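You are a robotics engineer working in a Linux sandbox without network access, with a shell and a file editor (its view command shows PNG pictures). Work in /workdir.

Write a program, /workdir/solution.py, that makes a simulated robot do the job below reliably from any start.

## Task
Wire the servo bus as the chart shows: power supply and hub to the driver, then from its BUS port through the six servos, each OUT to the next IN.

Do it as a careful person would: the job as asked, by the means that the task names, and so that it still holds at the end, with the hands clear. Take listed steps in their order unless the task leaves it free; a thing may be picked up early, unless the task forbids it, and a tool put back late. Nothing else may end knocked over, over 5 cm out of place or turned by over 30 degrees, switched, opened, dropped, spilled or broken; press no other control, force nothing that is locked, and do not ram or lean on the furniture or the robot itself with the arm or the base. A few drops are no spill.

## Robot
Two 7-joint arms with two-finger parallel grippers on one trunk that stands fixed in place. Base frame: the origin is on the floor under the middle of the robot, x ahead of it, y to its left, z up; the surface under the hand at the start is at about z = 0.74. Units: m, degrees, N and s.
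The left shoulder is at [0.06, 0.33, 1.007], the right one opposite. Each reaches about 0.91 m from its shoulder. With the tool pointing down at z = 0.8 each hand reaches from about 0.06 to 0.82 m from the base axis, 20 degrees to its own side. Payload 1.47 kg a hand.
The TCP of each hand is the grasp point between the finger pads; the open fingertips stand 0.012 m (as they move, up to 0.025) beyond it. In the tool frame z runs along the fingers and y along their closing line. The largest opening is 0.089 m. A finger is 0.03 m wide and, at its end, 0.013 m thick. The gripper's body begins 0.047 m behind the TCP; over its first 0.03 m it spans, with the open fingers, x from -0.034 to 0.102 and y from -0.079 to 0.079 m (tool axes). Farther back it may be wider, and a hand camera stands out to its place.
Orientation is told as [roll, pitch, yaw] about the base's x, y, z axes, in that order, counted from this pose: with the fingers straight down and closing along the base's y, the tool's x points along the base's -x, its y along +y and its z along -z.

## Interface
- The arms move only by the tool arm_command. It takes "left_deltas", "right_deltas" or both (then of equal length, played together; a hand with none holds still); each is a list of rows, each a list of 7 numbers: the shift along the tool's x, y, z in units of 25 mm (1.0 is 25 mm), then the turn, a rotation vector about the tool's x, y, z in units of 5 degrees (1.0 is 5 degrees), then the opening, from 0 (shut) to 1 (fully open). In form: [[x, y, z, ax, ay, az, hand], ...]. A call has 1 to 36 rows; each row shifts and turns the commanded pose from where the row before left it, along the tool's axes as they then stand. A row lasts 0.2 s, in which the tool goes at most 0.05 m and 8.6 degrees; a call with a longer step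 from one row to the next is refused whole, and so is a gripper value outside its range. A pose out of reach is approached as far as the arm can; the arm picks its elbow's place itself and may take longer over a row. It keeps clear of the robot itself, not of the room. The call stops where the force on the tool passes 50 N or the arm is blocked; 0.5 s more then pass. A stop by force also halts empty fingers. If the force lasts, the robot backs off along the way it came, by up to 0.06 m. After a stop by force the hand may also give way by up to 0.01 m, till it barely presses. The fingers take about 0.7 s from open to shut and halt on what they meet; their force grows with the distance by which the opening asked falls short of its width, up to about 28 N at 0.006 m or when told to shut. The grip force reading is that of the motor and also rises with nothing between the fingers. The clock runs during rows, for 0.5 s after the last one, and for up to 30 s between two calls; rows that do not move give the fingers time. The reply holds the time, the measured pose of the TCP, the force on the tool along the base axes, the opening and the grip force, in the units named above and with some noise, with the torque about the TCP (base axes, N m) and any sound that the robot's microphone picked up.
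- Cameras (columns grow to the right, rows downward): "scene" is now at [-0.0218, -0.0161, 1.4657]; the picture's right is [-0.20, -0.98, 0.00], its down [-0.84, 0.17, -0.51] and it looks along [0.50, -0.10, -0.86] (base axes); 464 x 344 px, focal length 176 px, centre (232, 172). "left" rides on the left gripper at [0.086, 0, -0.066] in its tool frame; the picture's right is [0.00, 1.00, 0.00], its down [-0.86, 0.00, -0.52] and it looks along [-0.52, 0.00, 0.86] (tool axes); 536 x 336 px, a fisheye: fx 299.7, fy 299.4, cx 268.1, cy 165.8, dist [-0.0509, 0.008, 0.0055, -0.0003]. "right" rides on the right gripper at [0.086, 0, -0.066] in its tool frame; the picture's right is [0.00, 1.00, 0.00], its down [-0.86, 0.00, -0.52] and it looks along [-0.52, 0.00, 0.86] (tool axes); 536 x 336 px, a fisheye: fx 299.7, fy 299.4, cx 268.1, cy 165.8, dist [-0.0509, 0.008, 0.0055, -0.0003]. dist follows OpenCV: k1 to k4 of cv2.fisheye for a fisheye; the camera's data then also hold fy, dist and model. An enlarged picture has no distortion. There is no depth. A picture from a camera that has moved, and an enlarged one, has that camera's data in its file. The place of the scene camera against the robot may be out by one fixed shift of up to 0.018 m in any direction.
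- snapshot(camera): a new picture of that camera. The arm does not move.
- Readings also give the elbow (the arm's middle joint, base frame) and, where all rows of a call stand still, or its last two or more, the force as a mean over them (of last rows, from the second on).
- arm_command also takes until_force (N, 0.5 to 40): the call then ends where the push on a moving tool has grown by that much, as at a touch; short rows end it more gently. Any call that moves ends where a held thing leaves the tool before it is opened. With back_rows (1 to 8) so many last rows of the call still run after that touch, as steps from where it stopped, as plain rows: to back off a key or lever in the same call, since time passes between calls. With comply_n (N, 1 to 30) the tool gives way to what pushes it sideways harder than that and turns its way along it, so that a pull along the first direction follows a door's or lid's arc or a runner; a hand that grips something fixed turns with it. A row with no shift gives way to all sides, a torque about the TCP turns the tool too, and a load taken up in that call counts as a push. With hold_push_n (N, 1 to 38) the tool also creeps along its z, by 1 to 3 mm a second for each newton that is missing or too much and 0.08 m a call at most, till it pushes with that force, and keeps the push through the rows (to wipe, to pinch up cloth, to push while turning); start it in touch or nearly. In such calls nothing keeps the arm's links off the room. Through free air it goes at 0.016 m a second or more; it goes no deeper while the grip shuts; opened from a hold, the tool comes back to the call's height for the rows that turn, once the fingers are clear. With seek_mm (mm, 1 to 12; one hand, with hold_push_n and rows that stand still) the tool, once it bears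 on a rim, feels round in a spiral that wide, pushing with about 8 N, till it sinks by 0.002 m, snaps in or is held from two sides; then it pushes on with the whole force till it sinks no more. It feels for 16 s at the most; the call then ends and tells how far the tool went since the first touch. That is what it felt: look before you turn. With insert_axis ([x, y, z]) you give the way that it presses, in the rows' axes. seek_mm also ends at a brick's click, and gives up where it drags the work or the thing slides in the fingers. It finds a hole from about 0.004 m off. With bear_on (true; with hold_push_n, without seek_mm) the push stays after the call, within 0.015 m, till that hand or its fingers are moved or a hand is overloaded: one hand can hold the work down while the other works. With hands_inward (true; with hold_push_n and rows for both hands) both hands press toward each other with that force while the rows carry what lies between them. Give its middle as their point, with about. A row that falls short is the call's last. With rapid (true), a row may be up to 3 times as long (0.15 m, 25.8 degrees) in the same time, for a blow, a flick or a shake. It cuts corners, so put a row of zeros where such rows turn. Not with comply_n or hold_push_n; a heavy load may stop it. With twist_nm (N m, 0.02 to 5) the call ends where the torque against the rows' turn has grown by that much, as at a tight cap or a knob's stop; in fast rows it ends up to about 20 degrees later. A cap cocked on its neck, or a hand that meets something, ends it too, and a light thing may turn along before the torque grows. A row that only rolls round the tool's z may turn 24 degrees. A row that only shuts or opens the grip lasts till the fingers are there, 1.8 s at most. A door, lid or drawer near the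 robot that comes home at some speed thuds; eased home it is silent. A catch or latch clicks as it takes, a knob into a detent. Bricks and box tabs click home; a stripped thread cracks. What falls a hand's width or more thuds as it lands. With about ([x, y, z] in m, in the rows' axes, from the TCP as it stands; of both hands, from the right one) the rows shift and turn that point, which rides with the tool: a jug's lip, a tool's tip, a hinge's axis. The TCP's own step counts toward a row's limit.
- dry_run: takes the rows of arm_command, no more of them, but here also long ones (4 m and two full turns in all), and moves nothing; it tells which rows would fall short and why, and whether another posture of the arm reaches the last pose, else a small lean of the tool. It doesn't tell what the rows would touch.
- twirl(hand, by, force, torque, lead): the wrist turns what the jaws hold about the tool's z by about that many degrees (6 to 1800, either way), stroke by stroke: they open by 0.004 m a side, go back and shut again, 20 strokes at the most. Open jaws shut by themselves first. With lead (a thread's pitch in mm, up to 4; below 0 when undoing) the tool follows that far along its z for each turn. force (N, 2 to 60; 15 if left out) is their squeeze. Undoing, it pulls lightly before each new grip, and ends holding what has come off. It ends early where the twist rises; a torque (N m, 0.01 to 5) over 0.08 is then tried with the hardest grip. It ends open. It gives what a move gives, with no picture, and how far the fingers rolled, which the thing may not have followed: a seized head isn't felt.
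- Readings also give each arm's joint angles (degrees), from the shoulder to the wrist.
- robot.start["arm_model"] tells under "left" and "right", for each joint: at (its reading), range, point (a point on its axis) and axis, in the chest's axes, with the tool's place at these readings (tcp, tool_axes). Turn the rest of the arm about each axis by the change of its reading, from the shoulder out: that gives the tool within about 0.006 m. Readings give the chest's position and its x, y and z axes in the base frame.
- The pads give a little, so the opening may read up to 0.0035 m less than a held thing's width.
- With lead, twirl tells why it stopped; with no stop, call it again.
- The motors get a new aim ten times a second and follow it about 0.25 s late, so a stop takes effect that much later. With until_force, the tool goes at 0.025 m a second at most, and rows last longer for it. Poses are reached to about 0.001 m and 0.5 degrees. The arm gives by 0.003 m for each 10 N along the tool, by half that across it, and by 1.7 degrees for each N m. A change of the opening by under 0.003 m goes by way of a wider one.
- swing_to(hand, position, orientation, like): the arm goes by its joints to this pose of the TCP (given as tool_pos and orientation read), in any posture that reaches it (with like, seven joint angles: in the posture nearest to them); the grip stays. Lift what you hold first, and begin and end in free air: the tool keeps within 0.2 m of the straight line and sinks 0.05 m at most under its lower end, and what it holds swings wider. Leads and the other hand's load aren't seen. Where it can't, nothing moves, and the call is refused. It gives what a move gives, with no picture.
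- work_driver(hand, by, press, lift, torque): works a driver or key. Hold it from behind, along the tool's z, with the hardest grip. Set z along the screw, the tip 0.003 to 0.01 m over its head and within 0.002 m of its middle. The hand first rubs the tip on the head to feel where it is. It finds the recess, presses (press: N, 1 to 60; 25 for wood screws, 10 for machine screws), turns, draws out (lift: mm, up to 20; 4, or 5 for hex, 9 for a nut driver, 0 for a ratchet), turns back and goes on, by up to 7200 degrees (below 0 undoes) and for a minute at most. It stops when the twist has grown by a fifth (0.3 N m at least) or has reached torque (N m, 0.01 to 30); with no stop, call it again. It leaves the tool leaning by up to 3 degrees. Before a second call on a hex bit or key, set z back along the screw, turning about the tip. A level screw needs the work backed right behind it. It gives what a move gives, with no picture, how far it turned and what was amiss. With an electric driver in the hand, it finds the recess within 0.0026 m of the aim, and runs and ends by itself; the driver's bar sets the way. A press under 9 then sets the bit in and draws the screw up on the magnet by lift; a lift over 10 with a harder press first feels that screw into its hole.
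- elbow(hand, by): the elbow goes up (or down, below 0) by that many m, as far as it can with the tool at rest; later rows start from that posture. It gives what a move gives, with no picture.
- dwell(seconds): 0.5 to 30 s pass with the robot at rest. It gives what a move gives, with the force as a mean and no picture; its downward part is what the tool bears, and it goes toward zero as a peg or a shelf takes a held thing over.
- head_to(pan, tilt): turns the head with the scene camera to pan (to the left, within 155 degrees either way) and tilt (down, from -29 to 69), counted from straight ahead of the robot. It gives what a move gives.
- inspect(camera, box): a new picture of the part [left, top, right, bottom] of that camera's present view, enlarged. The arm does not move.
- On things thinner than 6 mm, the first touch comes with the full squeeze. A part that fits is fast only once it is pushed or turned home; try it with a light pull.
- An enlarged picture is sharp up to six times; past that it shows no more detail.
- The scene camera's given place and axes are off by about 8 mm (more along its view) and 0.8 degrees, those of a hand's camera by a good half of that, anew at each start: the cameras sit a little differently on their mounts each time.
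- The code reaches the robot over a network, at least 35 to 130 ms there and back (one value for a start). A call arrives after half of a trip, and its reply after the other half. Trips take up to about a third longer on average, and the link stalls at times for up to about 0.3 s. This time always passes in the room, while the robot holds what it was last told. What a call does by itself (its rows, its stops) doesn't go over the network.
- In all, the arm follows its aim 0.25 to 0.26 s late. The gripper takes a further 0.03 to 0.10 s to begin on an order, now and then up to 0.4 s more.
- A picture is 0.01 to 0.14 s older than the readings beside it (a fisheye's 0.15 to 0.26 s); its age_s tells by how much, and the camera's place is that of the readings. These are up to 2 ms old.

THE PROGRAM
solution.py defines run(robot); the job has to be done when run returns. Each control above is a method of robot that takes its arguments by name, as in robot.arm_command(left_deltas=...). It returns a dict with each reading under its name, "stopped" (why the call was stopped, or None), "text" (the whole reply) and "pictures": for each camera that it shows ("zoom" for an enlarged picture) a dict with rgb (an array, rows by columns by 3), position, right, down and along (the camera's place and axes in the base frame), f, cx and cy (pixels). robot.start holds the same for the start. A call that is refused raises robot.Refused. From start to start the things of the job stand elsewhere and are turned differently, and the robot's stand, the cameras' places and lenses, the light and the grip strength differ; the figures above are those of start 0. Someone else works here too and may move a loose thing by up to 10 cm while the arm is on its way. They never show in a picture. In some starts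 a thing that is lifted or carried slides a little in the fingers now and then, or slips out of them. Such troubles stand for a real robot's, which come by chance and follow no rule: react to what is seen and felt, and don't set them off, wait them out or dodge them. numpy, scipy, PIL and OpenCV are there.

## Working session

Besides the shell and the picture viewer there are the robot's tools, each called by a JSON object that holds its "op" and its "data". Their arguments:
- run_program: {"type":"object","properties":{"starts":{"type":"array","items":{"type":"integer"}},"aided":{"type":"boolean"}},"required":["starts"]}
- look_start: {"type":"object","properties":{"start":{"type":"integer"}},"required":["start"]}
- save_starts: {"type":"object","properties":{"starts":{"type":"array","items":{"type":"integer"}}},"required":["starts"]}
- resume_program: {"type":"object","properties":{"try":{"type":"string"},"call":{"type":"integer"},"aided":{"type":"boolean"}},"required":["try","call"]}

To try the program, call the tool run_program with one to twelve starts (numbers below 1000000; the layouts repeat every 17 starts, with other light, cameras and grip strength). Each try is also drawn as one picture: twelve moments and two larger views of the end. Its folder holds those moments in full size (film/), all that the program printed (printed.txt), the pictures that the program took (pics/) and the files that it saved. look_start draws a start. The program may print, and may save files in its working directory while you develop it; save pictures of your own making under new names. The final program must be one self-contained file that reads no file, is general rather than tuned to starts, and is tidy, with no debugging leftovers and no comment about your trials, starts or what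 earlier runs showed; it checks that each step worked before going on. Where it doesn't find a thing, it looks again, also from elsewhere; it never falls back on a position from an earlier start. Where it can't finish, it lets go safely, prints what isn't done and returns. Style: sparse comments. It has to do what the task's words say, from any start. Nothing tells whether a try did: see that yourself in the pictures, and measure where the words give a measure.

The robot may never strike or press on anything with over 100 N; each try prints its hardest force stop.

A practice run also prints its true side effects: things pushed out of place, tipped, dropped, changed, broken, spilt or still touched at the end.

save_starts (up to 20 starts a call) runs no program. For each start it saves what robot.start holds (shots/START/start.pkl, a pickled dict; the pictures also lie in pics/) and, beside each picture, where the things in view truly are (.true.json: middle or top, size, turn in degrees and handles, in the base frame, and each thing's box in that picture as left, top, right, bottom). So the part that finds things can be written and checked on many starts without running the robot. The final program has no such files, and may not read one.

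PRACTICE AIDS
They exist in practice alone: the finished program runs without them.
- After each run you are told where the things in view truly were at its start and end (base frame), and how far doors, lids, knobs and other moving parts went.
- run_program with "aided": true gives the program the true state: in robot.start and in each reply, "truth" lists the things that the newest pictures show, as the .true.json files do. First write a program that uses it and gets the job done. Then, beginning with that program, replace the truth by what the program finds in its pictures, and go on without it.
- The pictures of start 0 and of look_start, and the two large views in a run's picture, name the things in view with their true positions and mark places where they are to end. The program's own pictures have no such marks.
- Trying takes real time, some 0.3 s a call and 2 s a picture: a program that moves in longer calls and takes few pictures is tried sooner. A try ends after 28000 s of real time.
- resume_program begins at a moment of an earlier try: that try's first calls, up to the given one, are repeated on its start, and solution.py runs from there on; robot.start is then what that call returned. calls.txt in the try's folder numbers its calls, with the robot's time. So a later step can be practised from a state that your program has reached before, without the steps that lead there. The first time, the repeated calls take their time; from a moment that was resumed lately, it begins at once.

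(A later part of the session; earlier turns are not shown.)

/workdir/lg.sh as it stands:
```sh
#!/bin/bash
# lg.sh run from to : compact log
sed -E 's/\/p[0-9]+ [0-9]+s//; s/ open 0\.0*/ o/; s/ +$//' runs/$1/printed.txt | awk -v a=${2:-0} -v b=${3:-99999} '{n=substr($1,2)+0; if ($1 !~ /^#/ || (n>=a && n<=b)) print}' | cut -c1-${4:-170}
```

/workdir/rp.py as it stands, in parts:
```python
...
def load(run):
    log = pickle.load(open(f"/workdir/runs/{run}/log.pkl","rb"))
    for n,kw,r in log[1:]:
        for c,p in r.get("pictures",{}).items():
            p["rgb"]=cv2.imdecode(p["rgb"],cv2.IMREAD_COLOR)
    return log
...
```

View /workdir/tmp/m.jpg

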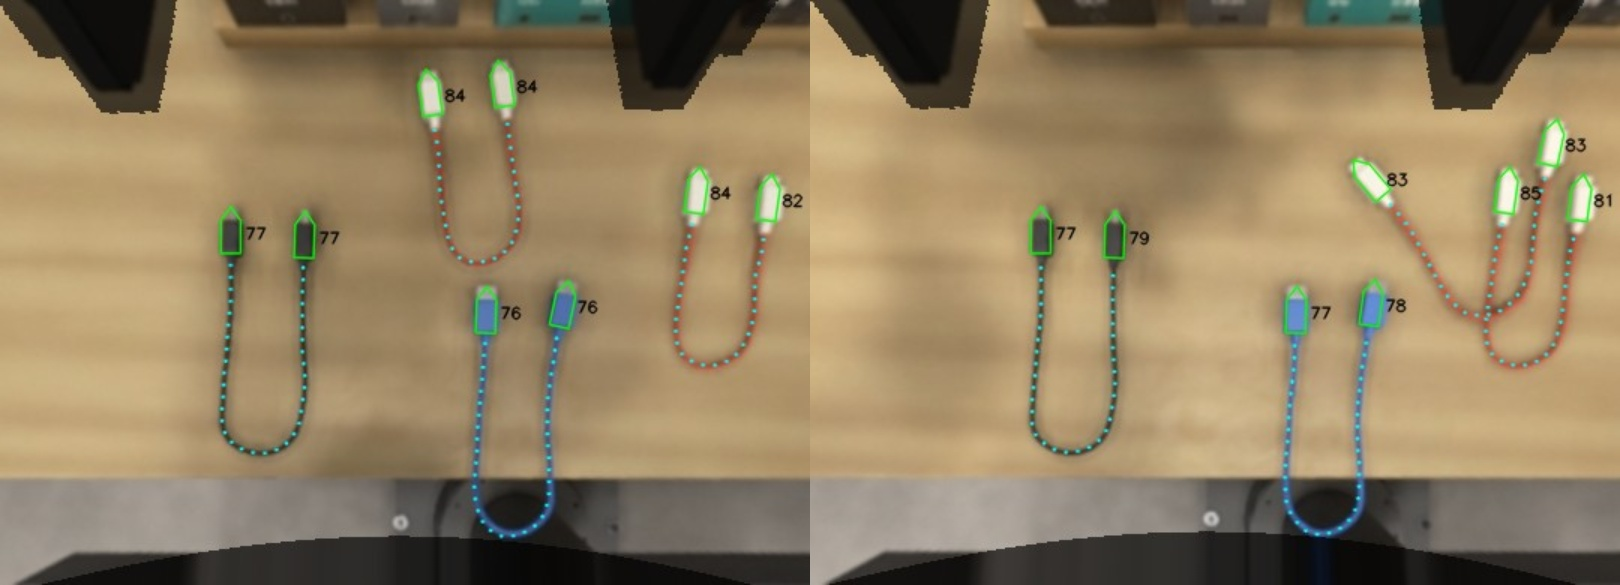

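```bash
cd /workdir && python3 - <<'E'
import pickle, glob, re, os
for d in sorted(glob.glob('runs/0[23]*')):
    f=d+'/log.pkl'
    if not os.path.exists(f) or int(d[5:8])<22: continue
    try: L=pickle.load(open(f,'rb'))
    except Exception as e: print(d,'bad'); continue
    ev=[(i,e[0],[k for k in e[1] if 'deltas' not in k], e[2].get('stopped')[:90]) for i,e in enumerate(L) if e[2].get('stopped') and ('limit' in e[2]['stopped'] or 'blocked' in e[2]['stopped'])]
    print(d[5:], len(L), ev if ev else '')
E
```

```text
023_start135 620 
024_start135 71 
025_start0 218 [(100, 'arm_command', ['until_force'], 'stopped in row 3 (right hand): the force on the tool passed its limit at 50 N (the reading')]
025_start12 261 
025_start16 275 
025_start2 189 
025_start5 313 
025_start7 228 
026_start0 236 
026_start12 259 
026_start16 258 
026_start3 268 
026_start5 270 
026_start9 266 
027_start136 519 
027_start137 566 
027_start138 611 
027_start139 648 
027_start140 489 
027_start141 499 
027_start142 477 
027_start143 485 
027_start144 447 
027_start145 495 
027_start151 907 
027_start152 520 
028_start136 523 
028_start138 563 
028_start139 412 
028_start141 384 
028_start151 383 
028_start152 454 
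029_start137 541 
029_start139 566 
029_start140 603 
029_start143 547 
029_start144 454 
029_start145 553 
030_start142 401 
030_start143 536 
030_start151 499 
031_start146 602 
031_start148 486 
031_start149 863 
031_start153 499 
031_start154 567 
031_start155 551 [(96, 'arm_command', [], 'stopped in row 2 (left hand): the force on the tool passed its limit at 50 N (the readings')]
031_start156 537 
031_start158 501 
031_start160 487 
031_start168 504 
031_start169 522 
031_start185 490 
```

```bash
cd /workdir && python3 - <<'E'
import pickle
L=pickle.load(open('runs/031_start155/log.pkl','rb'))
for i in range(52,100):
    n,kw,r=L[i]
    if 'left_joint angles' in r and n in('arm_command','swing_to'): print(i,n[:5], r['left_tool_pos'], r['left_orientation'], r['left_joint angles'], r['left_elbow'], r['left_ft_force'])
print(L[0][2]['arm_model']['left']['range'])
L=pickle.load(open('runs/025_start0/log.pkl','rb'))
for i in range(96,103):
    n,kw,r=L[i]
    if 'left_joint angles' in r and n in('arm_command','swing_to'): print(i,n[:5], r['right_tool_pos'], r['right_orientation'], r['right_joint angles'], r['right_elbow'], r['right_ft_force'])
E
./lg.sh 025_start0 94 103 200
```

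```text
54 arm_c [0.408, 0.1416, 0.8431] [0.0, -0.2, 34.3] [81.1, 49.8, -78.1, 113.9, -125.3, -65.9, 13.5] [0.147, 0.1115, 1.188] [-0.9, -0.3, 0.0]
56 arm_c [0.409, 0.1417, 0.8332] [0.1, -0.2, 34.8] [80.4, 50.5, -76.9, 114.2, -124.3, -65.1, 13.5] [0.153, 0.1067, 1.184] [-0.4, 0.2, 0.4]
57 arm_c [0.4106, 0.1395, 0.7827] [0.1, -0.2, 35.2] [77.3, 54.2, -71.3, 115.7, -118.5, -60.7, 10.5] [0.162, 0.099, 1.1666] [0.1, 0.2, 0.0]
58 arm_c [0.4095, 0.1375, 0.7694] [0.1, -0.2, 35.2] [76.7, 54.9, -69.6, 116.1, -117.1, -59.3, 9.9] [0.1665, 0.0969, 1.1606] [0.2, -0.3, -0.5]
59 arm_c [0.4095, 0.1375, 0.7694] [-0.3, 0.2, 35.2] [76.3, 54.6, -69.4, 116.3, -116.8, -59.2, 9.3] [0.1662, 0.0999, 1.1608] [0.0, 0.0, -0.3]
60 arm_c [0.4086, 0.1377, 0.7866] [-0.3, 0.2, 35.2] [77.6, 53.3, -71.4, 116.0, -118.8, -60.7, 10.6] [0.1566, 0.0985, 1.1677] [0.4, 0.5, 0.5]
62 arm_c [0.3344, 0.0942, 0.7882] [-0.1, -3.2, 0.0] [95.3, 42.1, -71.4, 126.7, -125.4, -48.9, -10.8] [0.0894, 0.1175, 1.2119] [0.1, -0.4, 0.0]
63 arm_c [0.3342, 0.0935, 0.77] [-0.1, -3.2, 0.0] [93.0, 43.1, -68.2, 127.2, -123.0, -46.8, -12.6] [0.0952, 0.1151, 1.211] [0.8, -1.0, 0.8]
64 arm_c [0.3342, 0.0934, 0.77] [-0.1, -3.2, 0.0] [93.0, 43.1, -68.2, 127.2, -123.0, -46.8, -12.6] [0.0952, 0.1151, 1.211] [0.0, -0.7, 0.6]
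65 arm_c [0.3345, 0.0946, 0.85] [-0.1, -3.2, 0.0] [102.2, 39.7, -81.4, 123.4, -132.5, -56.6, -5.3] [0.0686, 0.1316, 1.2273] [0.4, 0.2, -0.3]
67 arm_c [0.3716, 0.2003, 1.0075] [-0.3, 15.8, -0.1] [72.8, 35.3, -80.3, 99.1, -147.9, -92.3, -14.2] [0.1619, 0.1767, 1.2395] [0.3, 0.2, -1.0]
70 arm_c [0.3683, 0.1786, 0.8381] [0.4, 0.0, 3.9] [85.4, 37.7, -78.3, 125.4, -134.2, -55.9, -16.1] [0.1255, 0.1488, 1.2354] [0.0, 0.2, 0.3]
72 arm_c [0.3715, 0.1793, 0.8309] [-0.1, 0.2, 6.3] [83.6, 38.4, -77.1, 125.6, -132.5, -55.5, -15.5] [0.132, 0.146, 1.2305] [0.7, 0.0, -0.1]
73 arm_c [0.3717, 0.1772, 0.7835] [-0.1, 0.2, 6.2] [77.8, 40.9, -69.0, 127.5, -126.7, -49.9, -19.9] [0.1525, 0.14, 1.2177] [-1.4, 0.9, 0.0]
74 arm_c [0.3726, 0.1793, 0.7711] [-0.1, -0.1, 6.6] [76.0, 41.5, -66.9, 128.1, -125.0, -48.2, -21.4] [0.1557, 0.1402, 1.2125] [0.7, -0.6, 0.1]
75 arm_c [0.3726, 0.1793, 0.7711] [-0.1, -0.1, 6.6] [76.0, 41.5, -66.9, 128.1, -125.0, -48.2, -21.4] [0.1557, 0.1402, 1.2125] [-0.1, 0.1, -0.2]
76 arm_c [0.3719, 0.1788, 0.7873] [-0.2, -0.1, 6.6] [78.2, 40.3, -69.6, 127.6, -127.3, -49.9, -19.3] [0.1548, 0.14, 1.216] [0.1, -0.2, 0.1]
78 arm_c [0.3375, 0.144, 0.7896] [0.2, -3.1, 0.2] [91.5, 36.2, -72.6, 132.5, -129.3, -44.5, -16.3] [0.1044, 0.1421, 1.2309] [-0.4, 0.7, -0.4]
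79 arm_c [0.3363, 0.1442, 0.7713] [0.1, -3.5, 0.2] [89.3, 37.0, -69.6, 134.0, -125.9, -41.9, -19.4] [0.1092, 0.1382, 1.2294] [-0.7, 0.7, -0.8]
80 arm_c [0.3364, 0.1442, 0.7713] [0.1, -3.5, 0.2] [89.3, 37.0, -69.7, 133.9, -125.9, -41.9, -19.4] [0.1092, 0.1382, 1.2294] [-0.4, -0.2, 0.7]
81 arm_c [0.3359, 0.1441, 0.8487] [0.1, -3.5, 0.2] [101.8, 33.9, -85.0, 129.8, -136.9, -51.9, -9.9] [0.0754, 0.1571, 1.2468] [0.2, -0.6, 0.4]
83 arm_c [0.373, 0.1978, 1.0059] [-0.1, 16.0, 0.1] [72.2, 35.3, -79.1, 98.6, -147.9, -92.3, -13.4] [0.1627, 0.1784, 1.24] [-0.1, -0.5, 0.3]
86 arm_c [0.4828, 0.1275, 0.8424] [0.1, -0.1, 7.9] [64.1, 54.6, -67.1, 91.7, -127.3, -70.3, -5.6] [0.2103, 0.1254, 1.1627] [0.0, -0.9, 0.1]
88 arm_c [0.4863, 0.1308, 0.8332] [0.1, -0.1, 7.9] [63.0, 55.4, -66.2, 91.6, -126.7, -69.6, -6.3] [0.2184, 0.125, 1.1547] [-0.3, -0.3, -0.7]
89 arm_c [0.4881, 0.1314, 0.7814] [0.2, 0.0, 7.4] [61.4, 59.7, -63.0, 93.1, -122.3, -65.3, -9.5] [0.2286, 0.119, 1.1351] [0.0, 0.5, -0.3]
90 arm_c [0.489, 0.1319, 0.7689] [0.1, 0.0, 7.4] [60.8, 60.6, -61.9, 93.2, -121.4, -64.1, -10.0] [0.2323, 0.118, 1.1308] [-0.2, -0.3, -0.1]
91 arm_c [0.489, 0.1319, 0.7689] [0.1, 0.0, 7.4] [60.8, 60.6, -61.9, 93.2, -121.4, -64.1, -10.0] [0.2323, 0.118, 1.1308] [-0.3, -0.3, 0.3]
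92 arm_c [0.4845, 0.133, 0.7689] [0.1, -0.1, 7.4] [61.5, 59.9, -62.0, 94.7, -121.5, -63.4, -10.5] [0.228, 0.1174, 1.1308] [0.4, -0.8, 2.5]
93 arm_c [0.4479, -0.0195, 0.7875] [-0.3, 2.7, 0.5] [67.4, 67.5, -59.7, 69.6, -122.3, -74.9, 9.5] [0.2126, 0.0876, 1.0963] [0.1, -0.1, -1.1]
94 arm_c [0.4478, -0.0239, 0.7873] [-0.1, 3.2, 0.0] [66.6, 68.5, -59.5, 67.1, -122.3, -76.1, 10.3] [0.2137, 0.0885, 1.0895] [-0.3, 1.0, -0.2]
95 arm_c [0.449, -0.0246, 0.7718] [-0.2, 3.2, 0.0] [66.1, 69.9, -58.7, 66.7, -121.6, -74.9, 10.2] [0.2162, 0.088, 1.0799] [-0.2, 0.8, 0.8]
96 arm_c [0.4494, -0.0249, 0.7723] [-0.2, 3.2, 0.0] [65.9, 70.0, -58.7, 66.4, -121.6, -75.0, 10.3] [0.2207, 0.0904, 1.0848] [-0.7, 0.9, 0.2]
97 arm_c [0.4495, -0.0251, 0.8509] [-0.2, 3.2, 0.0] [65.7, 64.6, -61.8, 62.4, -125.0, -82.7, 13.0] [0.2174, 0.0979, 1.1099] [0.0, 0.4, -0.2]
98 arm_c [0.3589, 0.3998, 1.0991] [-0.2, -0.2, -9.9] [90.1, 11.1, -114.7, 99.6, -169.5, -85.1, -35.8] [0.1087, 0.2964, 1.2977] [-0.1, -0.5, -1.1]
99 swing [0.3602, 0.4002, 1.1003] [-0.1, 0.1, 10.0] [39.2, -42.4, -33.3, 123.3, -21.7, 93.8, -158.2] [-0.0502, 0.4585, 1.2506] [0.3, 0.0, -0.5]
[[-175.0, 175.0], [-116.0, 118.0], [-175.0, 175.0], [-3.0, 181.0], [-175.0, 175.0], [-95.0, 178.0], [-175.0, 175.0]]
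97 arm_c [0.4249, -0.3822, 0.8342] [0.0, 0.0, -0.9] [51.8, -11.9, -61.1, 147.7, -16.6, 39.3, -174.8] [0.0734, -0.3863, 1.3007] [-0.2, 0.0, 0.6]
98 arm_c [0.4249, -0.3815, 0.7735] [0.0, 0.0, -0.9] [96.9, -15.8, -109.1, 148.5, -31.0, 29.9, -164.5] [0.1198, -0.4195, 1.2851] [-0.2, 1.1, 0.5]
99 arm_c [0.4135, -0.382, 0.7828] [0.0, 0.0, -0.9] [83.1, -18.2, -96.1, 150.3, -35.0, 32.7, -161.9] [0.0985, -0.4313, 1.2835] [-0.9, 0.6, 1.0]
100 arm_c [0.4133, -0.3818, 0.7755] [0.0, 0.0, -0.8] [86.5, -20.3, -100.2, 149.9, -39.3, 32.6, -158.9] [0.1032, -0.446, 1.2783] [-0.2, 0.7, 0.1]
101 arm_c [0.4397, -0.3823, 0.7856] [0.0, 0.1, -0.9] [92.5, -22.5, -103.9, 144.5, -38.8, 36.3, -158.6] [0.1163, -0.4516, 1.2717] [0.0, 0.5, -0.9]
102 arm_c [0.4396, -0.3825, 0.7681] [0.1, 0.0, -0.9] [98.5, -24.4, -111.0, 144.3, -43.2, 34.3, -155.8] [0.128, -0.46, 1.2656] [-0.8, -0.3, 1.0]
#95 right at [0.4233 -0.3818 0.8421] [0 0.1 0.1] off [-0.5 0.5 1.8] F [0.36 0.08 -0.36] o254
#96 close [431.4 -382.1 746.3] 0 0.9462 fit [0.6717 -0.2226 -1.684] [-0.3796 -1.066 -1.083] 0.9528 covered 0 beside 40.71
#97 right at [0.4249 -0.3822 0.8342] [0 0 -0.9] off [-0.1 0 1.9] F [-0.2 0 0.6] o177
#98 right at [0.4249 -0.3815 0.7735] [0 0 -0.9] off [-0.1 0.7 5.2] F [-0.2 1.1 0.5] o177 stopped in row 13 (right hand): the force on the tool changed by as much as was asked; the commanded pose now l
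#98 LAND -0.012
#99 right at [0.4135 -0.382 0.7828] [0 0 -0.9] off [0.5 0 -0.7] F [-0.9 0.6 1] o177
#100 right at [0.4133 -0.3818 0.7755] [0 0 -0.8] off [0.3 0.2 7.2] F [-0.2 0.7 0.1] o177 stopped in row 3 (right hand): the force on the tool passed its limit at 50 N (the readings are from after the 
#100 LAND 0.014
#101 right at [0.4397 -0.3823 0.7856] [0 0.1 -0.9] off [0.7 0.2 0.1] F [0 0.5 -0.9] o177
#102 right at [0.4396 -0.3825 0.7681] [0.1 0 -0.9] off [0.6 -0 -0.2] F [-0.28 -0.33 0.92] o177
#103 right at [0.4263 -0.3825 0.7682] [0.1 0 -0.9] off [1.3 -0.3 -0.1] F [0.27 -0.2 1.38] o177
```

```bash
cd /workdir && python3 - <<'E'
import pickle, glob, os, numpy as np
L=pickle.load(open('runs/031_start155/log.pkl','rb'))
for i in range(0,55):
    n,kw,r=L[i]
    if 'left_joint angles' in r and (i==0 or n in('arm_command','swing_to')) and (i==0 or 'left_deltas' in kw or kw.get('hand')=='left'): print(i,n[:5], r['left_tool_pos'], r['left_orientation'], r['left_joint angles'])
rows=[]
for d in sorted(glob.glob('runs/0[23]*')):
    f=d+'/log.pkl'
    if not os.path.exists(f) or int(d[5:8])<21: continue
    L=pickle.load(open(f,'rb'))
    out=[]
    for h,s in (('left',1),('right',-1)):
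        R=[(i,r[h+'_joint angles'],r[h+'_elbow'],r[h+'_tool_pos'],r[h+'_orientation']) for i,(n,kw,r) in enumerate(L) if h+'_elbow' in r and n in ('arm_command','swing_to','start')]
        rows+=[(d[5:],h,*x) for x in R]
        J=np.array([x[1] for x in R]); E=np.array([x[2] for x in R])
        out.append(f"{h[0]}: j2max {J[:,1].max():5.0f} j6min {J[:,5].min():4.0f} ({(J[:,5]<0).sum():3d}) elbow y {(s*E[:,1]).min():.3f} z {E[:,2].min():.3f}")
    if min(float(o.split('elbow y ')[1][:5]) for o in out)<0.15 or any('j6min  -' in o or 'j6min   -' in o for o in out): print(d[5:], *out)
pickle.dump(rows,open('tmp/joints.pkl','wb'))
E
```

```text
0 start [0.363, 0.1469, 1.1136] [0.0, 0.0, 0.0] [60.8, -25.7, -22.2, 115.4, -9.4, 88.6, -139.2]
1 arm_c [0.3586, 0.4038, 1.0992] [0.0, 0.0, 9.8] [46.3, -46.3, -36.8, 123.1, -25.9, 96.2, -154.2]
4 arm_c [0.3751, 0.0832, 1.0068] [0.0, 16.0, -0.1] [66.2, -4.6, -32.1, 113.4, 6.6, 83.8, -147.1]
7 arm_c [0.4189, 0.09, 0.8431] [-0.1, -20.1, 0.3] [58.7, -2.6, -23.8, 147.7, -35.5, 21.7, -113.2]
10 arm_c [0.4322, 0.0473, 0.8022] [-0.2, -35.0, 24.9] [69.9, 14.9, -23.4, 135.0, -56.9, 33.2, -58.1]
13 arm_c [0.43, 0.1197, 0.8073] [0.0, -30.0, -19.9] [52.0, 7.6, -31.4, 141.8, -119.3, -3.4, -57.9]
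16 arm_c [0.4655, 0.1001, 0.8588] [0.2, -3.2, -15.1] [68.5, 46.3, -62.3, 94.7, -135.0, -63.9, -20.4]
19 arm_c [0.4606, 0.0489, 0.8572] [-0.1, -7.8, 30.0] [78.0, 57.8, -72.7, 88.3, -127.7, -69.5, 30.0]
22 arm_c [0.4572, 0.0849, 0.7919] [-0.1, -19.7, 0.0] [83.4, 42.7, -64.0, 115.1, -127.7, -35.0, -9.0]
25 arm_c [0.3703, 0.1906, 1.0075] [0.1, 15.9, 0.2] [72.6, 33.3, -76.6, 98.1, -149.5, -91.5, -10.0]
28 arm_c [0.4498, 0.2293, 0.7774] [0.1, 0.0, 0.0] [55.6, 45.1, -58.8, 112.8, -130.1, -52.2, -29.8]
29 arm_c [0.4529, 0.2301, 0.7655] [0.1, 0.0, 0.0] [54.1, 46.4, -57.2, 112.3, -128.8, -51.3, -30.7]
30 arm_c [0.3604, 0.4022, 1.099] [-0.4, -0.1, 9.8] [77.8, 17.6, -109.9, 99.7, -163.1, -86.7, -24.3]
51 arm_c [0.371, 0.1945, 1.007] [-0.1, 16.1, 0.1] [72.8, 35.6, -79.5, 98.5, -147.7, -92.7, -13.2]
54 arm_c [0.408, 0.1416, 0.8431] [0.0, -0.2, 34.3] [81.1, 49.8, -78.1, 113.9, -125.3, -65.9, 13.5]
023_start135 l: j2max    62 j6min   -2 (  1) elbow y 0.095 z 1.072 r: j2max    70 j6min   -1 (  1) elbow y 0.119 z 1.089
024_start135 l: j2max    48 j6min   34 (  0) elbow y 0.100 z 1.139 r: j2max    62 j6min   98 (  0) elbow y 0.351 z 1.179
025_start0 l: j2max    49 j6min  -87 (129) elbow y 0.115 z 1.189 r: j2max    50 j6min  -85 (  5) elbow y 0.131 z 1.194
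025_start12 l: j2max    61 j6min  -95 (148) elbow y 0.110 z 1.131 r: j2max    66 j6min  -95 ( 62) elbow y 0.101 z 1.126
025_start16 l: j2max    48 j6min   -1 (  1) elbow y 0.103 z 1.178 r: j2max    46 j6min   22 (  0) elbow y 0.131 z 1.078
025_start2 l: j2max    64 j6min  -95 (109) elbow y 0.078 z 1.128 r: j2max    19 j6min   -1 (  1) elbow y 0.133 z 1.119
025_start5 l: j2max    46 j6min   -6 (  1) elbow y 0.142 z 1.224 r: j2max    48 j6min   -6 (  1) elbow y 0.112 z 1.100
025_start7 l: j2max    61 j6min  -95 (136) elbow y 0.108 z 1.131 r: j2max    26 j6min   13 (  0) elbow y 0.131 z 1.130
026_start0 l: j2max    49 j6min  -88 (145) elbow y 0.116 z 1.187 r: j2max    35 j6min  -85 (  5) elbow y 0.133 z 1.066
026_start12 l: j2max    52 j6min   -9 (  1) elbow y 0.192 z 1.219 r: j2max    66 j6min  -95 ( 41) elbow y 0.099 z 1.122
026_start16 l: j2max    48 j6min   -1 (  1) elbow y 0.112 z 1.182 r: j2max   -21 j6min   21 (  0) elbow y 0.132 z 1.126
026_start3 l: j2max    25 j6min   -4 (  1) elbow y 0.183 z 1.252 r: j2max    64 j6min  -95 ( 40) elbow y 0.101 z 1.094
026_start5 l: j2max    46 j6min   -5 (  1) elbow y 0.142 z 1.222 r: j2max    48 j6min   -7 (  1) elbow y 0.110 z 1.165
026_start9 l: j2max    53 j6min   10 (  0) elbow y 0.281 z 1.214 r: j2max    50 j6min   15 (  0) elbow y 0.135 z 1.139
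027_start136 l: j2max    56 j6min  -87 ( 26) elbow y 0.058 z 1.129 r: j2max    51 j6min  -85 (161) elbow y 0.094 z 1.166
027_start137 l: j2max    60 j6min   -0 (  1) elbow y 0.082 z 1.083 r: j2max    60 j6min   16 (  0) elbow y 0.119 z 1.106
027_start138 l: j2max    70 j6min  -94 ( 60) elbow y 0.088 z 1.081 r: j2max    48 j6min   -1 (  1) elbow y 0.134 z 1.126
027_start139 l: j2max    38 j6min   -6 (  1) elbow y 0.064 z 1.135 r: j2max    47 j6min  -86 (119) elbow y 0.132 z 1.154
027_start140 l: j2max    62 j6min    0 (  0) elbow y 0.111 z 1.075 r: j2max    66 j6min    1 (  0) elbow y 0.162 z 1.083
027_start141 l: j2max    68 j6min   20 (  0) elbow y 0.098 z 1.094 r: j2max    51 j6min   -5 (  1) elbow y 0.151 z 1.153
027_start142 l: j2max    57 j6min   -5 (  1) elbow y 0.113 z 1.133 r: j2max    60 j6min   -6 (  1) elbow y 0.125 z 1.107
027_start143 l: j2max    67 j6min  -95 ( 37) elbow y 0.094 z 1.107 r: j2max    64 j6min  -93 (123) elbow y 0.079 z 1.129
027_start144 l: j2max    49 j6min  -89 ( 50) elbow y 0.057 z 1.121 r: j2max    68 j6min  -86 (164) elbow y 0.049 z 1.101
027_start145 l: j2max    65 j6min  -94 ( 88) elbow y 0.075 z 1.131 r: j2max    68 j6min  -86 (174) elbow y 0.118 z 1.090
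027_start151 l: j2max    71 j6min   -6 (  1) elbow y 0.060 z 1.113 r: j2max    28 j6min   14 (  0) elbow y 0.165 z 1.186
027_start152 l: j2max    62 j6min   28 (  0) elbow y 0.100 z 1.075 r: j2max    61 j6min   -1 (  1) elbow y 0.116 z 1.073
028_start136 l: j2max    54 j6min  -89 (114) elbow y 0.110 z 1.149 r: j2max    62 j6min  -86 (210) elbow y 0.070 z 1.123
028_start138 l: j2max    60 j6min  -93 ( 97) elbow y 0.064 z 1.046 r: j2max    38 j6min   -1 (  1) elbow y 0.174 z 1.205
028_start139 l: j2max    36 j6min   -6 (  1) elbow y 0.052 z 1.111 r: j2max    42 j6min  -86 (113) elbow y 0.172 z 1.198
028_start141 l: j2max    56 j6min   21 (  0) elbow y 0.097 z 1.103 r: j2max    65 j6min   -5 (  1) elbow y 0.147 z 1.089
028_start151 l: j2max    67 j6min   -6 (  1) elbow y 0.067 z 1.129 r: j2max    46 j6min   14 (  0) elbow y 0.150 z 1.174
028_start152 l: j2max    63 j6min   28 (  0) elbow y 0.104 z 1.076 r: j2max    60 j6min   -1 (  1) elbow y 0.129 z 1.096
029_start137 l: j2max    74 j6min   -0 (  1) elbow y 0.069 z 1.039 r: j2max    62 j6min   16 (  0) elbow y 0.111 z 1.077
029_start139 l: j2max    40 j6min   -7 (  1) elbow y 0.160 z 1.200 r: j2max    80 j6min  -89 (200) elbow y 0.047 z 1.043
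029_start140 l: j2max    67 j6min    1 (  0) elbow y 0.105 z 1.077 r: j2max    65 j6min    1 (  0) elbow y 0.168 z 1.093
029_start143 l: j2max    67 j6min  -95 ( 46) elbow y 0.048 z 1.098 r: j2max    65 j6min  -94 (166) elbow y 0.067 z 1.115
029_start144 l: j2max    48 j6min  -90 ( 22) elbow y 0.056 z 1.123 r: j2max    35 j6min  -86 (167) elbow y 0.168 z 1.209
029_start145 l: j2max    64 j6min  -94 ( 17) elbow y 0.069 z 1.133 r: j2max    59 j6min  -86 (230) elbow y 0.100 z 1.132
030_start142 l: j2max    62 j6min   -5 (  1) elbow y 0.089 z 1.089 r: j2max    54 j6min   -6 (  1) elbow y 0.126 z 1.139
030_start143 l: j2max    68 j6min  -95 ( 40) elbow y 0.094 z 1.105 r: j2max    65 j6min  -94 (163) elbow y 0.104 z 1.125
030_start151 l: j2max    64 j6min   -6 (  1) elbow y 0.058 z 1.107 r: j2max    37 j6min   14 (  0) elbow y 0.167 z 1.188
031_start146 l: j2max    33 j6min    3 (  0) elbow y 0.197 z 1.204 r: j2max    66 j6min  -95 ( 89) elbow y 0.074 z 1.124
031_start148 l: j2max    51 j6min   -8 (  1) elbow y 0.129 z 1.199 r: j2max    75 j6min  -85 ( 80) elbow y 0.131 z 1.083
031_start149 l: j2max    67 j6min  -94 ( 73) elbow y 0.066 z 1.093 r: j2max    50 j6min  -87 (150) elbow y 0.134 z 1.154
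031_start153 l: j2max    60 j6min   -4 (  1) elbow y 0.058 z 1.128 r: j2max    52 j6min  -85 (146) elbow y 0.092 z 1.165
031_start154 l: j2max    66 j6min   -0 (  1) elbow y 0.102 z 1.079 r: j2max    64 j6min   17 (  0) elbow y 0.128 z 1.086
031_start155 l: j2max    70 j6min  -93 ( 50) elbow y 0.088 z 1.080 r: j2max    38 j6min    3 (  0) elbow y 0.043 z 1.090
031_start156 l: j2max    34 j6min   -8 (  1) elbow y 0.134 z 1.220 r: j2max    70 j6min  -92 (113) elbow y 0.056 z 1.091
031_start158 l: j2max    69 j6min   -6 (  1) elbow y 0.098 z 1.093 r: j2max    52 j6min   -6 (  1) elbow y 0.115 z 1.151
031_start160 l: j2max    68 j6min  -95 ( 37) elbow y 0.087 z 1.106 r: j2max    68 j6min  -95 ( 83) elbow y 0.058 z 1.101
031_start168 l: j2max    68 j6min  -95 ( 26) elbow y 0.068 z 1.089 r: j2max    52 j6min  -86 ( 99) elbow y 0.098 z 1.145
031_start169 l: j2max    67 j6min   -1 (  1) elbow y 0.095 z 1.077 r: j2max    62 j6min   -2 (  1) elbow y 0.119 z 1.073
031_start185 l: j2max    69 j6min  -95 ( 26) elbow y 0.066 z 1.082 r: j2max    59 j6min   18 (  0) elbow y 0.104 z 1.153
```

```bash
cd /workdir && python3 - <<'E'
import pickle, numpy as np
rows=pickle.load(open('tmp/joints.pkl','rb'))
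E=np.array([r[4] for r in rows]); s=np.array([1 if r[1]=='left' else -1 for r in rows]); E[:,1]*=s
J=np.array([r[3] for r in rows])
t=np.array([0.2162,0.088,1.0799])
d=np.linalg.norm(E-t,axis=1)
o=np.argsort(d)
seen=set()
for i in o[:400]:
    k=(rows[i][0],rows[i][1])
    if k in seen: continue
    seen.add(k); print(k, rows[i][2], round(d[i]*1000,1), E[i], J[i], rows[i][5], rows[i][6])
    if len(seen)>14: break
E
```

```text
('031_start155', 'left') 95 0.0 [0.2162 0.088  1.0799] [  66.1   69.9  -58.7   66.7 -121.6  -74.9   10.2] [0.449, -0.0246, 0.7718] [-0.2, 3.2, 0.0]
('027_start138', 'left') 109 2.9 [0.2144 0.0901 1.0809] [  66.6   70.3  -59.5   67.4 -120.9  -73.1    9.6] [0.4565, -0.0237, 0.7672] [-0.2, 1.3, 0.0]
('031_start185', 'left') 19 20.8 [0.2115 0.0915 1.0999] [  68.1   69.4  -79.1   73.  -116.6  -79.2   28.3] [0.5115, 0.0481, 0.8549] [0.0, -7.9, 29.9]
('030_start142', 'left') 242 23.5 [0.2279 0.1001 1.0963] [-116.1  -68.5  110.6   78.3   63.5   77.3  173. ] [0.642, 0.0844, 0.7971] [0.2, 1.6, 0.1]
('030_start143', 'left') 19 26.2 [0.214  0.0938 1.1054] [  67.4   67.5  -76.1   72.4 -119.9  -77.7   29.5] [0.5117, 0.0491, 0.8549] [0.3, -8.0, 29.8]
('031_start160', 'left') 19 26.6 [0.2121 0.0936 1.1056] [  67.9   68.4  -77.7   73.2 -118.1  -78.2   28.6] [0.5119, 0.0498, 0.8544] [0.0, -8.0, 30.0]
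('029_start139', 'right') 268 27.5 [0.2371 0.0976 1.0648] [  61.9   75.7  -72.8   47.7 -112.   -87.2   85.3] [0.4753, 0.0471, 0.831] [0.2, 0.0, -68.4]
('029_start143', 'left') 19 28.3 [0.213  0.0938 1.1074] [  67.6   67.2  -75.9   72.9 -119.8  -77.3   29.5] [0.5114, 0.0483, 0.8545] [-0.1, -7.8, 30.0]
('027_start143', 'left') 19 28.4 [0.212  0.0938 1.1074] [  67.8   67.2  -76.2   73.2 -119.5  -77.3   29.4] [0.5115, 0.0485, 0.8553] [-0.3, -8.0, 30.1]
('028_start141', 'left') 227 30.4 [0.2302 0.1017 1.1032] [-116.5  -67.1  109.6   85.    64.8   72.3  166.2] [0.6547, 0.1363, 0.7988] [0.1, -1.8, 0.1]
('031_start168', 'left') 61 32.3 [0.2407 0.1071 1.0888] [  59.1   67.6  -50.7   63.9 -129.4  -72.    10.5] [0.4729, -0.0008, 0.7695] [0.0, 3.0, -0.3]
('029_start140', 'left') 405 35.3 [0.2269 0.1062 1.1082] [-117.2  -64.8  119.7   81.7   58.4   67.3  112.3] [0.6404, 0.079, 0.7687] [0.2, -0.2, -62.0]
('031_start160', 'right') 44 35.8 [0.2086 0.0958 1.114 ] [  68.3   67.8  -86.8   97.3 -112.3  -76.3    2.7] [0.5104, -0.1738, 0.8548] [-0.2, -8.1, -29.9]
('027_start141', 'left') 201 36.5 [0.2334 0.1072 1.1057] [-118.3  -66.3  111.3   83.2   62.9   73.4  167.2] [0.6542, 0.1353, 0.7979] [-0.1, -0.2, 0.1]
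('031_start158', 'left') 202 36.5 [0.2359 0.1089 1.1024] [-119.2  -67.1  111.4   81.4   62.8   74.3  167.8] [0.657, 0.1345, 0.7964] [0.3, 0.3, 0.2]
```

```bash
cd /workdir && cat src/d_layout.py
```

```text
LOOP_DEPTHS = {"power": 0.145, "usb": 0.165, "servo": 0.125}


def relu(x):
    return np.maximum(x, 0)


def kind_of(link):
    return PORTS[link[0]][0]


class Bench:
    """What is known of the wiring so far."""

    def __init__(self, rail):
        self.rail, self.seated, self.tested, self.loops, self.tried = rail, set(), set(), {}, []

    def wired(self):
        return [link for link in LINKS if self.seated.issuperset(link)]

    def in_port(self, name):
        return Plug(PORTS[name][0], self.rail.port(name) - AHEAD * BODY_LENGTH / 2, np.eye(3), 1.0, name)

    def home(self, plug):
        """Whether a plug seen in its port sits straight and fully in."""
        gap = (self.in_port(plug.port).p - plug.p)[0]
        return abs(plug.yaw) < 5 and gap < (0.0035 if plug.port in self.tested else 0.002)

    def middle(self, link):
        return float(np.mean([self.rail.port(n)[1] for n in link]))

    def loop(self, link):
        """The outline of the link's lead: as seen, or else as it is likely to hang."""
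        a, b = (self.rail.port(n)[:2] for n in link)
        if link in self.loops and link in self.wired():
            return np.vstack([a, b, self.loops[link]])
        t = np.linspace(0.01, np.pi - 0.01, 20)[:, None]
        depth = 0.03 + (LOOP_DEPTHS[kind_of(link)] - 0.03) * np.sin(t) ** 0.7
        return np.vstack([a, b, (a + b) / 2 + (a - b) / 2 * np.cos(t) - [1, 0] * depth])

    def overhang(self, plug, names, length=0.036):
        """The distance from the fingers round this plug to what stands `length` out of these ports."""
        if not names:
            return np.inf
        points = np.array([self.rail.port(n) - d * AHEAD for n in names for d in np.linspace(0, length, 12)])
        x, y, _ = ((points - plug.p) @ euler(0, 0, plug.yaw)).T
        return float(np.hypot(relu(abs(x + 0.007) - 0.015), relu(abs(y) - 0.033)).min() - 0.007)

    def blocked(self, plug):
        return self.overhang(plug, self.seated) < 0.001

    def tries(self, plug):
        return sum(plug.kind == t.kind and plug.lies_as(t, 0.008) for t in self.tried)


class Survey:
    """What one overview shows, and which move is best on it."""

    def __init__(self, bench, board, links, earlier):
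        self.bench, self.board, self.face = bench, board, bench.rail.origin[0]
        self.fixed = {n: bench.in_port(n) for link in links for n in link if n in bench.seated}
        self.loose = []
        for kind in BODIES:
            missing = sum(n not in bench.seated for link in LINKS for n in link if kind_of(link) == kind)
            plugs = board.plugs(kind, [bench.in_port(n) for n in bench.seated]) if missing else []
            plugs = sorted(plugs, key=lambda p: 0.04 * bench.tries(p) - p.score)[:missing]
            ends = [p for p in self.fixed.values() if p.kind == kind] + plugs
            board.pair(ends, earlier)
            if kind != "servo" and len(ends) == 2 and not ends[0].mate and min(p.score for p in ends) > 0.56:
                for a, b in (ends, ends[::-1]):
                    a.mate, a.side = b, 1 if a.p[1] > b.p[1] else -1
            self.loose += [p for p in plugs if p.mate or p.score > 0.62]
        for link in links:
            if self.joined(link) and len(self.fixed[link[0]].path) > 30:
                bench.loops[link] = self.raised(self.fixed[link[0]])
        self.wired = board.outside([bench.loop(link) for link in bench.wired()])
        spots = board.grid[::12, ::12, :2].reshape(-1, 2)
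        depth, along = self.face - spots[:, 0], spots[:, 1] - bench.rail.origin[1]
        self.spots = spots[(depth > 0.04) & (depth < 0.21) & (along < 0.3) & (along > -0.66)]
        debug_board(self)  #dbg

    def recount(self, untaken):
        """A plug that a failed try only pushed along, and left crowded, keeps its count of tries."""
        near = [p for p in self.loose if p.kind == untaken.kind and np.linalg.norm(p.p - untaken.p) < 0.035]
        plug = min(near, key=lambda p: np.linalg.norm(p.p - untaken.p), default=None)
        if plug and self.board.beside(plug) > 30:
            self.bench.tried += [plug] * (self.bench.tries(untaken) - self.bench.tries(plug))

    def joined(self, link):
        return all(n in self.fixed for n in link) and self.fixed[link[0]].mate is self.fixed[link[1]]

    def raised(self, plug):
        """A wired lead's path, allowing for how high it hangs."""
        eye, sag = self.board.picture.position, 0.008 if plug.kind == "servo" else 0.028
        rise = PORT_HEIGHT - 0.006 - sag * np.sin(np.linspace(0, np.pi, len(plug.path)))[:, None] ** 2
        return plug.path + (eye[:2] - plug.path) * rise / (eye[2] - self.board.z)

    def margin(self, plug, field):
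        return float(self.board.read(field, np.array([plug.point(x) for x in (-0.022, -0.008, 0.006, 0.018)]), 1.0).min())

    def trapped(self, plug):
        """Whether the plug cannot be lifted without taking a plugged-in cable along."""
        if self.bench.blocked(plug) or self.margin(plug, self.wired) < 0.008:
            return True
        hanging = [self.raised(p)[:len(p.path) - 15] for p in self.fixed.values() if p.mate and not p.mate.port]
        return any(np.linalg.norm(path - plug.point(x)[:2], axis=1).min() < 0.011 for path in hanging for x in (-0.018, -0.005, 0.008))

    def landings(self, plug, board, tangled):
        """Where else along the plug the fingers may come down, first where least lies in their way."""
        offsets = (0.010, 0.018, 0.026, 0.036) if tangled else (-0.012, -0.022, -0.032, 0.014, 0.026)
        places = {d: Plug(plug.kind, plug.point(d), plug.R) for d in offsets}
        free = [d for d, place in places.items() if not self.trapped(place)]
        return sorted(free, key=lambda d: board.beside(places[d], 0.0035) + 1000 * abs(d))[:3]

    def intruders(self, link, lead=()):
        zone = self.board.outside([self.bench.loop(link)])
        return [p for p in self.loose if p not in lead and (self.margin(p, zone) < 0.02 or self.bench.overhang(p, link, 0.045) < 0.002)]

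    def awkward(self, plug):
        return (0.04 * self.trapped(plug) + 0.02 * self.bench.tries(plug) + 0.0001 * min(self.board.beside(plug), 150)
                + 0.1 * min(covered(self.board.picture, plug), 0.2))

    def lead_for(self, link):
        """The loose plugs that are to go into this link's ports, the left one first."""
        bench = self.bench
        for name in link:
            if name in bench.seated:
                mate = self.fixed[name].mate
                return (mate,) if mate and not mate.port else None
        inside, options = self.intruders(link), []
        for plug in self.loose:
            if plug.kind == kind_of(link) and plug.mate and not plug.mate.port and plug.side > 0:
                lead = (plug, plug.mate)
                way = np.mean([np.linalg.norm(p.p - bench.in_port(n).p) for p, n in zip(lead, link)])
                left = (plug.p[1] + plug.mate.p[1]) / 2 - bench.middle(link)
                cost = 0.2 * way - 0.25 * min(left, 0.05) + 0.1 * plug.doubt + sum(self.awkward(p) - 0.03 * (p in inside) for p in lead)
                options.append((cost, lead))
        return min(options, key=lambda o: o[0])[1] if options else None

    def first_plug(self, lead, link):
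        """The plug and port to begin with, such that the other plug stays free; None if the lead lies badly for both."""
        options = []
        for (plug, name), mate in zip(zip(lead, link), lead[::-1]):
            port = self.bench.in_port(name).p
            apart = np.linalg.norm((mate.p - port)[:2])
            place = port + (mate.p - port) * min(1, (0.62 * CABLES[plug.kind] + 0.02) / apart)
            place[0] += 0.15 * relu(min(port[0] - plug.p[0], port[0] - place[0]))
            after = Plug(plug.kind, place, mate.R)
            if (abs(plug.p[1] - port[1]) < 0.25 and plug.side * (port[1] - place[1]) > 0.02 and self.bench.overhang(after, [name]) > 0.002
                    and self.margin(after, self.wired) > (0.02 if plug.side > 0 else 0.055)):
                crowd = relu(0.05 - self.board.read(self.room(plug), place[None] - [0, 0.02 * plug.side, 0], 1.0)[0])
                options.append((self.awkward(plug) + 0.5 * crowd + 0.005 * (plug.side < 0), plug, name))
        return min(options, key=lambda o: o[0])[1:] if options else None

    def room(self, plug):
        """Each cell's distance from everything but this plug's lead."""
        board = self.board
        clutter = (((board.clutter > 0.4) | ~board.seen) & (board.grid[..., 0] > self.face - 0.275)).astype(np.uint8)
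        clutter[:, [0, -1]] = 1
        for p in filter(None, (plug, plug.mate)):
            for line, width in ((board.flatten(np.array([p.point(-TAIL), p.tip])), 20), (p.path, 9)):
                cv2.polylines(clutter, [board.cells(line)[:, ::-1].astype(np.int32)], False, 0, width)
        return cv2.distanceTransform(1 - clutter, cv2.DIST_L2, 3) * board.res

    def spot_costs(self, plug, links):
        """What it costs to lay the plug at each spot, which should be clear of these links' loops."""
        read, spots, room = self.board.read, self.spots, self.room(plug)
        zone = self.board.outside([self.bench.loop(link) for link in links])
        travel = np.linalg.norm(spots - plug.p[:2], axis=1)
        way = plug.p[:2] + np.linspace(0.1, 1, 40)[:, None, None] * (spots - plug.p[:2])
        behind = spots - np.linspace(0.03, 0.11, 12)[:, None, None] * [1, 0]
        clear = np.minimum(read(zone, spots + [0.018, 0], 1.0), read(zone, spots - [0.02, 0], 1.0))
        return (0.003 + 0.04 * travel + relu(0.03 - read(room, spots - [0.005, 0])) + 0.02 * (read(room, behind) < 0.006).mean(0)
                + 0.4 * travel * (read(room, way) < 0.005).mean(0) + 5 * relu(np.where(spots[:, 0] > self.face - 0.08, 0.05, 0.03) - clear))

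    def lying_at(self, plug, spot):
        return Plug(plug.kind, np.r_[spot, self.bench.rail.table + BODIES[plug.kind][1] / 2], np.eye(3))

    def free_spot(self, plug, near=None):
        costs = self.spot_costs(plug, self.bench.wired()) + (self.spots[:, 0] > self.face - 0.075)
        if near:
            costs += 0.1 * abs(self.spots[:, 1] - near.p[1])
        if plug.mate:
            apart = self.spots - plug.mate.p[:2]
            costs += relu(np.linalg.norm(apart, axis=1) - 0.65 * CABLES[plug.kind]) + relu(0.045 - plug.side * apart[:, 1])
        return self.lying_at(plug, self.spots[costs.argmin()])

    def stages(self, plug, goal):
        """The goal, and then places on the way there, in case no hand can make the whole move."""
        yield goal
        for spot, yaw in ((self.free_spot(plug, goal), 0), (self.free_spot(plug), 0), (self.free_spot(plug), plug.yaw / 2)):
            if np.linalg.norm(spot.p - plug.p) > 0.03 or abs(yaw - plug.yaw) > 20:
                yield Plug(plug.kind, spot.p, euler(0, 0, yaw))

    def staging_spot(self, plug, link):
        """Where the lead's right plug should lie while its left one is plugged in."""
        x, y = self.spots.T
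        way = np.linalg.norm(self.spots - plug.p[:2], axis=1)
        aside = y - self.bench.rail.port(link[1])[1] + 0.015
        costs = (self.spot_costs(plug, self.bench.wired()) + 0.3 * abs(aside) + (x > self.face - 0.08)
                 + 0.5 * (way > 0.12) * relu(x - self.face + 0.165) + relu(way - 0.45) + relu(y - plug.mate.p[1] + 0.045))
        return self.lying_at(plug, self.spots[costs.argmin()])

    def clearing_move(self, plug, link, inside):
        """The cost of laying this plug's lead clear of the link's loop, and the plug and spot to begin with."""
        bench = self.bench
        later = [other for other in LINKS[LINKS.index(link) + 1:] if kind_of(other) == plug.kind] or [link]
        links = bench.wired() + LINKS[:max(LINKS.index(later[0]), LINKS.index(link) + 1)]
        lead = sorted([plug] + [plug.mate] * bool(plug.mate and not plug.mate.port), key=lambda p: -p.side)
        places, costs = [], []
        for p in lead:
            goal = bench.middle(later[0]) - 0.025 + 0.024 * p.side
            places.append(np.vstack([p.p[:2], self.spots]))
            costs.append(np.r_[1.0 * (p in inside), self.spot_costs(p, links)] + 0.03 * abs(places[-1][:, 1] - goal))
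        if len(lead) == 1:
            k = 1 + costs[0][1:].argmin()
            return costs[0][k] + 0.03 + self.awkward(plug), plug, self.lying_at(plug, places[0][k])
        apart = places[0][:, None] - places[1]
        total = (costs[0][:, None] + costs[1] + 5 * relu(0.042 - apart[..., 1]) + 0.05 * relu(apart[..., 1] - 0.06)
                 + 0.03 * abs(apart[..., 0]) + 5 * relu(np.linalg.norm(apart, axis=2) - 0.55 * CABLES[plug.kind]))
        total[0, 0] = np.inf
        i, j = np.unravel_index(total.argmin(), total.shape)
        moves = [(min(apart[a, b, 1], 0.05) - self.awkward(lead[n]), lead[n], places[n][k])
                 for n, k, a, b in ((0, i, i, 0), (1, j, 0, j)) if k]
        _, first, spot = max(moves, key=lambda m: m[0])
        return total[i, j] + self.awkward(first), first, self.lying_at(first, spot)

    def towing_moves(self, plug):
        """Pieces of the plug's cable that can be pinched, the best first, each with the pull that frees the plug."""
        board, bench, path, options = self.board, self.bench, plug.path, []
        lengths = np.linalg.norm(self.spots - plug.p[:2], axis=1)
        costs = self.spot_costs(plug, bench.wired()) + (lengths < 0.04) + (self.spots[:, 0] > self.face - 0.075)
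        for i in range(3, min(len(path) - 3, 36)):
            away = unit(path[i + 3] - path[i - 3])
            if away @ plug.R[:2, 0] > 0.4:
                break
            R = euler(0, 0, (np.degrees(np.arctan2(away[1], away[0])) + 90) % 180 - 90)
            piece = Plug(plug.kind, np.r_[path[i], board.z] + 0.007 * R[:, 0], R)
            pulls = self.spots - plug.p[:2]
            total = costs + (0.01 + 0.002 * i) * (1 - unit(pulls) @ away) + relu(self.face - 0.28 - path[i, 0] - pulls[:, 0])
            if plug.mate and plug.mate.port:
                free = CABLES[plug.kind] - 0.004 * i - 0.05
                total += 3 * relu(np.linalg.norm(path[i] + pulls - plug.mate.point(-TAIL - 0.03)[:2], axis=1) - free)
            crowd = board.area(board.clutter, piece, (-0.024, 0.010), (0.0045, 0.018))
            cost = (0.0002 * crowd + 0.0005 * i + 0.00005 * abs(piece.yaw) + 0.03 * bench.tries(piece)
                    + 3 * relu(0.02 - self.margin(piece, self.wired)))
            if not bench.blocked(piece):
                options.append((cost + total.min(), piece, pulls[total.argmin()]))
        return [o[1:] for o in sorted(options, key=lambda o: o[0])]
```

```bash
cd /workdir && grep -h " seat " runs/0[23]*/printed.txt | grep yaw | python3 -c "
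import sys,re,numpy as np
R=[]
for l in sys.stdin:
    m=re.search(r'seat (.*?) \[(\S+) (\S+) (\S+)\] yaw (\S+) tilt (\S+) score (\S+)',l)
    if m: R.append([float(x) for x in m.groups()[1:]])
R=np.array(R); R=R[R[:,5]>0.65]; print(len(R))
print('gap',np.percentile(R[:,0],[0,1,5,50,95,99,100]).round(2))
print('yaw',np.percentile(abs(R[:,3]),[50,90,95,99,100]).round(2))
for r in R[(abs(R[:,3])>3.5)|(R[:,0]>1.2)]: print(r.round(2))
" | head -70
```

```text
639
gap [-2.54 -1.71 -0.98  0.02  1.18  1.7   2.22]
yaw [ 0.24  0.76  1.09  5.78 18.4 ]
[ 1.1  -1.82 -0.14 -7.58  0.71  0.92]
[ 1.5  -0.11 -0.45  0.42  2.34  0.8 ]
[ 1.44 -0.01 -0.78  0.98  4.05  0.8 ]
[ 1.42  0.01 -0.79  0.07  4.1   0.78]
[ 1.43 -0.08 -0.43  0.27  2.24  0.77]
[ 1.08  1.96  0.14  7.95 -0.75  0.91]
[ 1.76  0.28 -0.94  1.1   4.92  0.78]
[ 1.36 -0.15 -0.46 -0.26  2.41  0.8 ]
[ 1.61  0.47 -0.9   1.01  4.67  0.8 ]
[ 1.67 -0.31 -0.5   0.18  2.62  0.79]
[ 1.41  0.17 -0.66 -0.18  3.46  0.8 ]
[  0.55  -4.6    0.9  -18.4   -4.67   0.91]
[ 1.69 -0.07 -0.66  0.61  3.42  0.81]
[ 1.33  0.5  -0.35  1.17  1.83  0.79]
[ 0.87 -1.82 -0.04 -6.29  0.2   0.91]
[ 1.34  0.14 -0.42  0.46  2.2   0.81]
[ 1.36 -0.48  0.29 -1.86 -1.5   0.94]
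[ 1.45 -0.2  -0.28  0.05  1.45  0.96]
[ 1.4   0.03 -0.6   0.06  3.11  0.81]
[ 1.59  0.13 -0.97  0.67  5.05  0.8 ]
[ 1.64  0.37 -1.04  1.09  5.44  0.8 ]
[ 1.3  -0.94 -0.14  0.05  0.72  0.94]
[ 1.48 -0.87 -0.21 -0.07  1.1   0.95]
[ 1.71 -0.52 -0.33 -0.07  1.7   0.96]
[ 1.76 -0.01 -0.6   0.21  3.14  0.8 ]
[ 1.74  0.06 -0.4   0.05  2.1   0.8 ]
[ 0.73 -1.61  0.06 -7.03 -0.29  0.9 ]
[ 0.56 -1.32  0.12 -5.83 -0.64  0.94]
[ 0.75 -1.27  0.12 -5.7  -0.6   0.95]
[ 1.7   0.21 -0.56 -0.43  2.89  0.79]
[ 1.71  1.9   1.16  7.89 -6.08  0.97]
[ 1.35  0.52 -0.61  2.12  3.19  0.77]
[ 1.32  0.94 -0.49  0.25  2.54  0.95]
[ 1.27 -0.08 -0.82  0.27  4.28  0.8 ]
[ 2.22 -0.   -0.06  0.66  0.33  0.78]
[ 1.44 -0.04 -0.65 -0.26  3.38  0.79]
```

```bash
cd /workdir && grep -n "reseat\| seat servo 1 IN\|pop" runs/031_start149/printed.txt | cut -c1-170; grep -l "yaw -\?[5-9]\.[0-9]* tilt\|yaw -18" runs/0[23]*/printed.txt
```

```text
698:#599/p104 2920s seat servo 1 IN [0.7327 -1.614 0.05581] yaw -7.027 tilt -0.2907 score 0.8979 rim 0.1203
699:#599/p104 2920s === reseat servo 1 IN
709:#611/p105 2941s seat servo 1 IN [0.5636 -1.319 0.1222] yaw -5.834 tilt -0.6366 score 0.9448 rim 0.1668
710:#611/p105 2941s === reseat servo 1 IN
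718:#621/p106 2955s seat servo 1 IN [0.7526 -1.266 0.1153] yaw -5.695 tilt -0.6003 score 0.9452 rim 0.1692
719:#621/p106 2955s === reseat servo 1 IN
803:#696/p116 3207s heard: pop
818:#711/p120 3242s === reseat servo 1 OUT
963:#842/p142 3654s seat servo 1 IN [-0.4059 0.2474 -0.517] yaw 0.4433 tilt 2.694 score 0.9141 rim 0.1477
runs/020_start47/printed.txt
runs/020_start56/printed.txt
runs/023_start135/printed.txt
runs/027_start138/printed.txt
runs/031_start149/printed.txt
```

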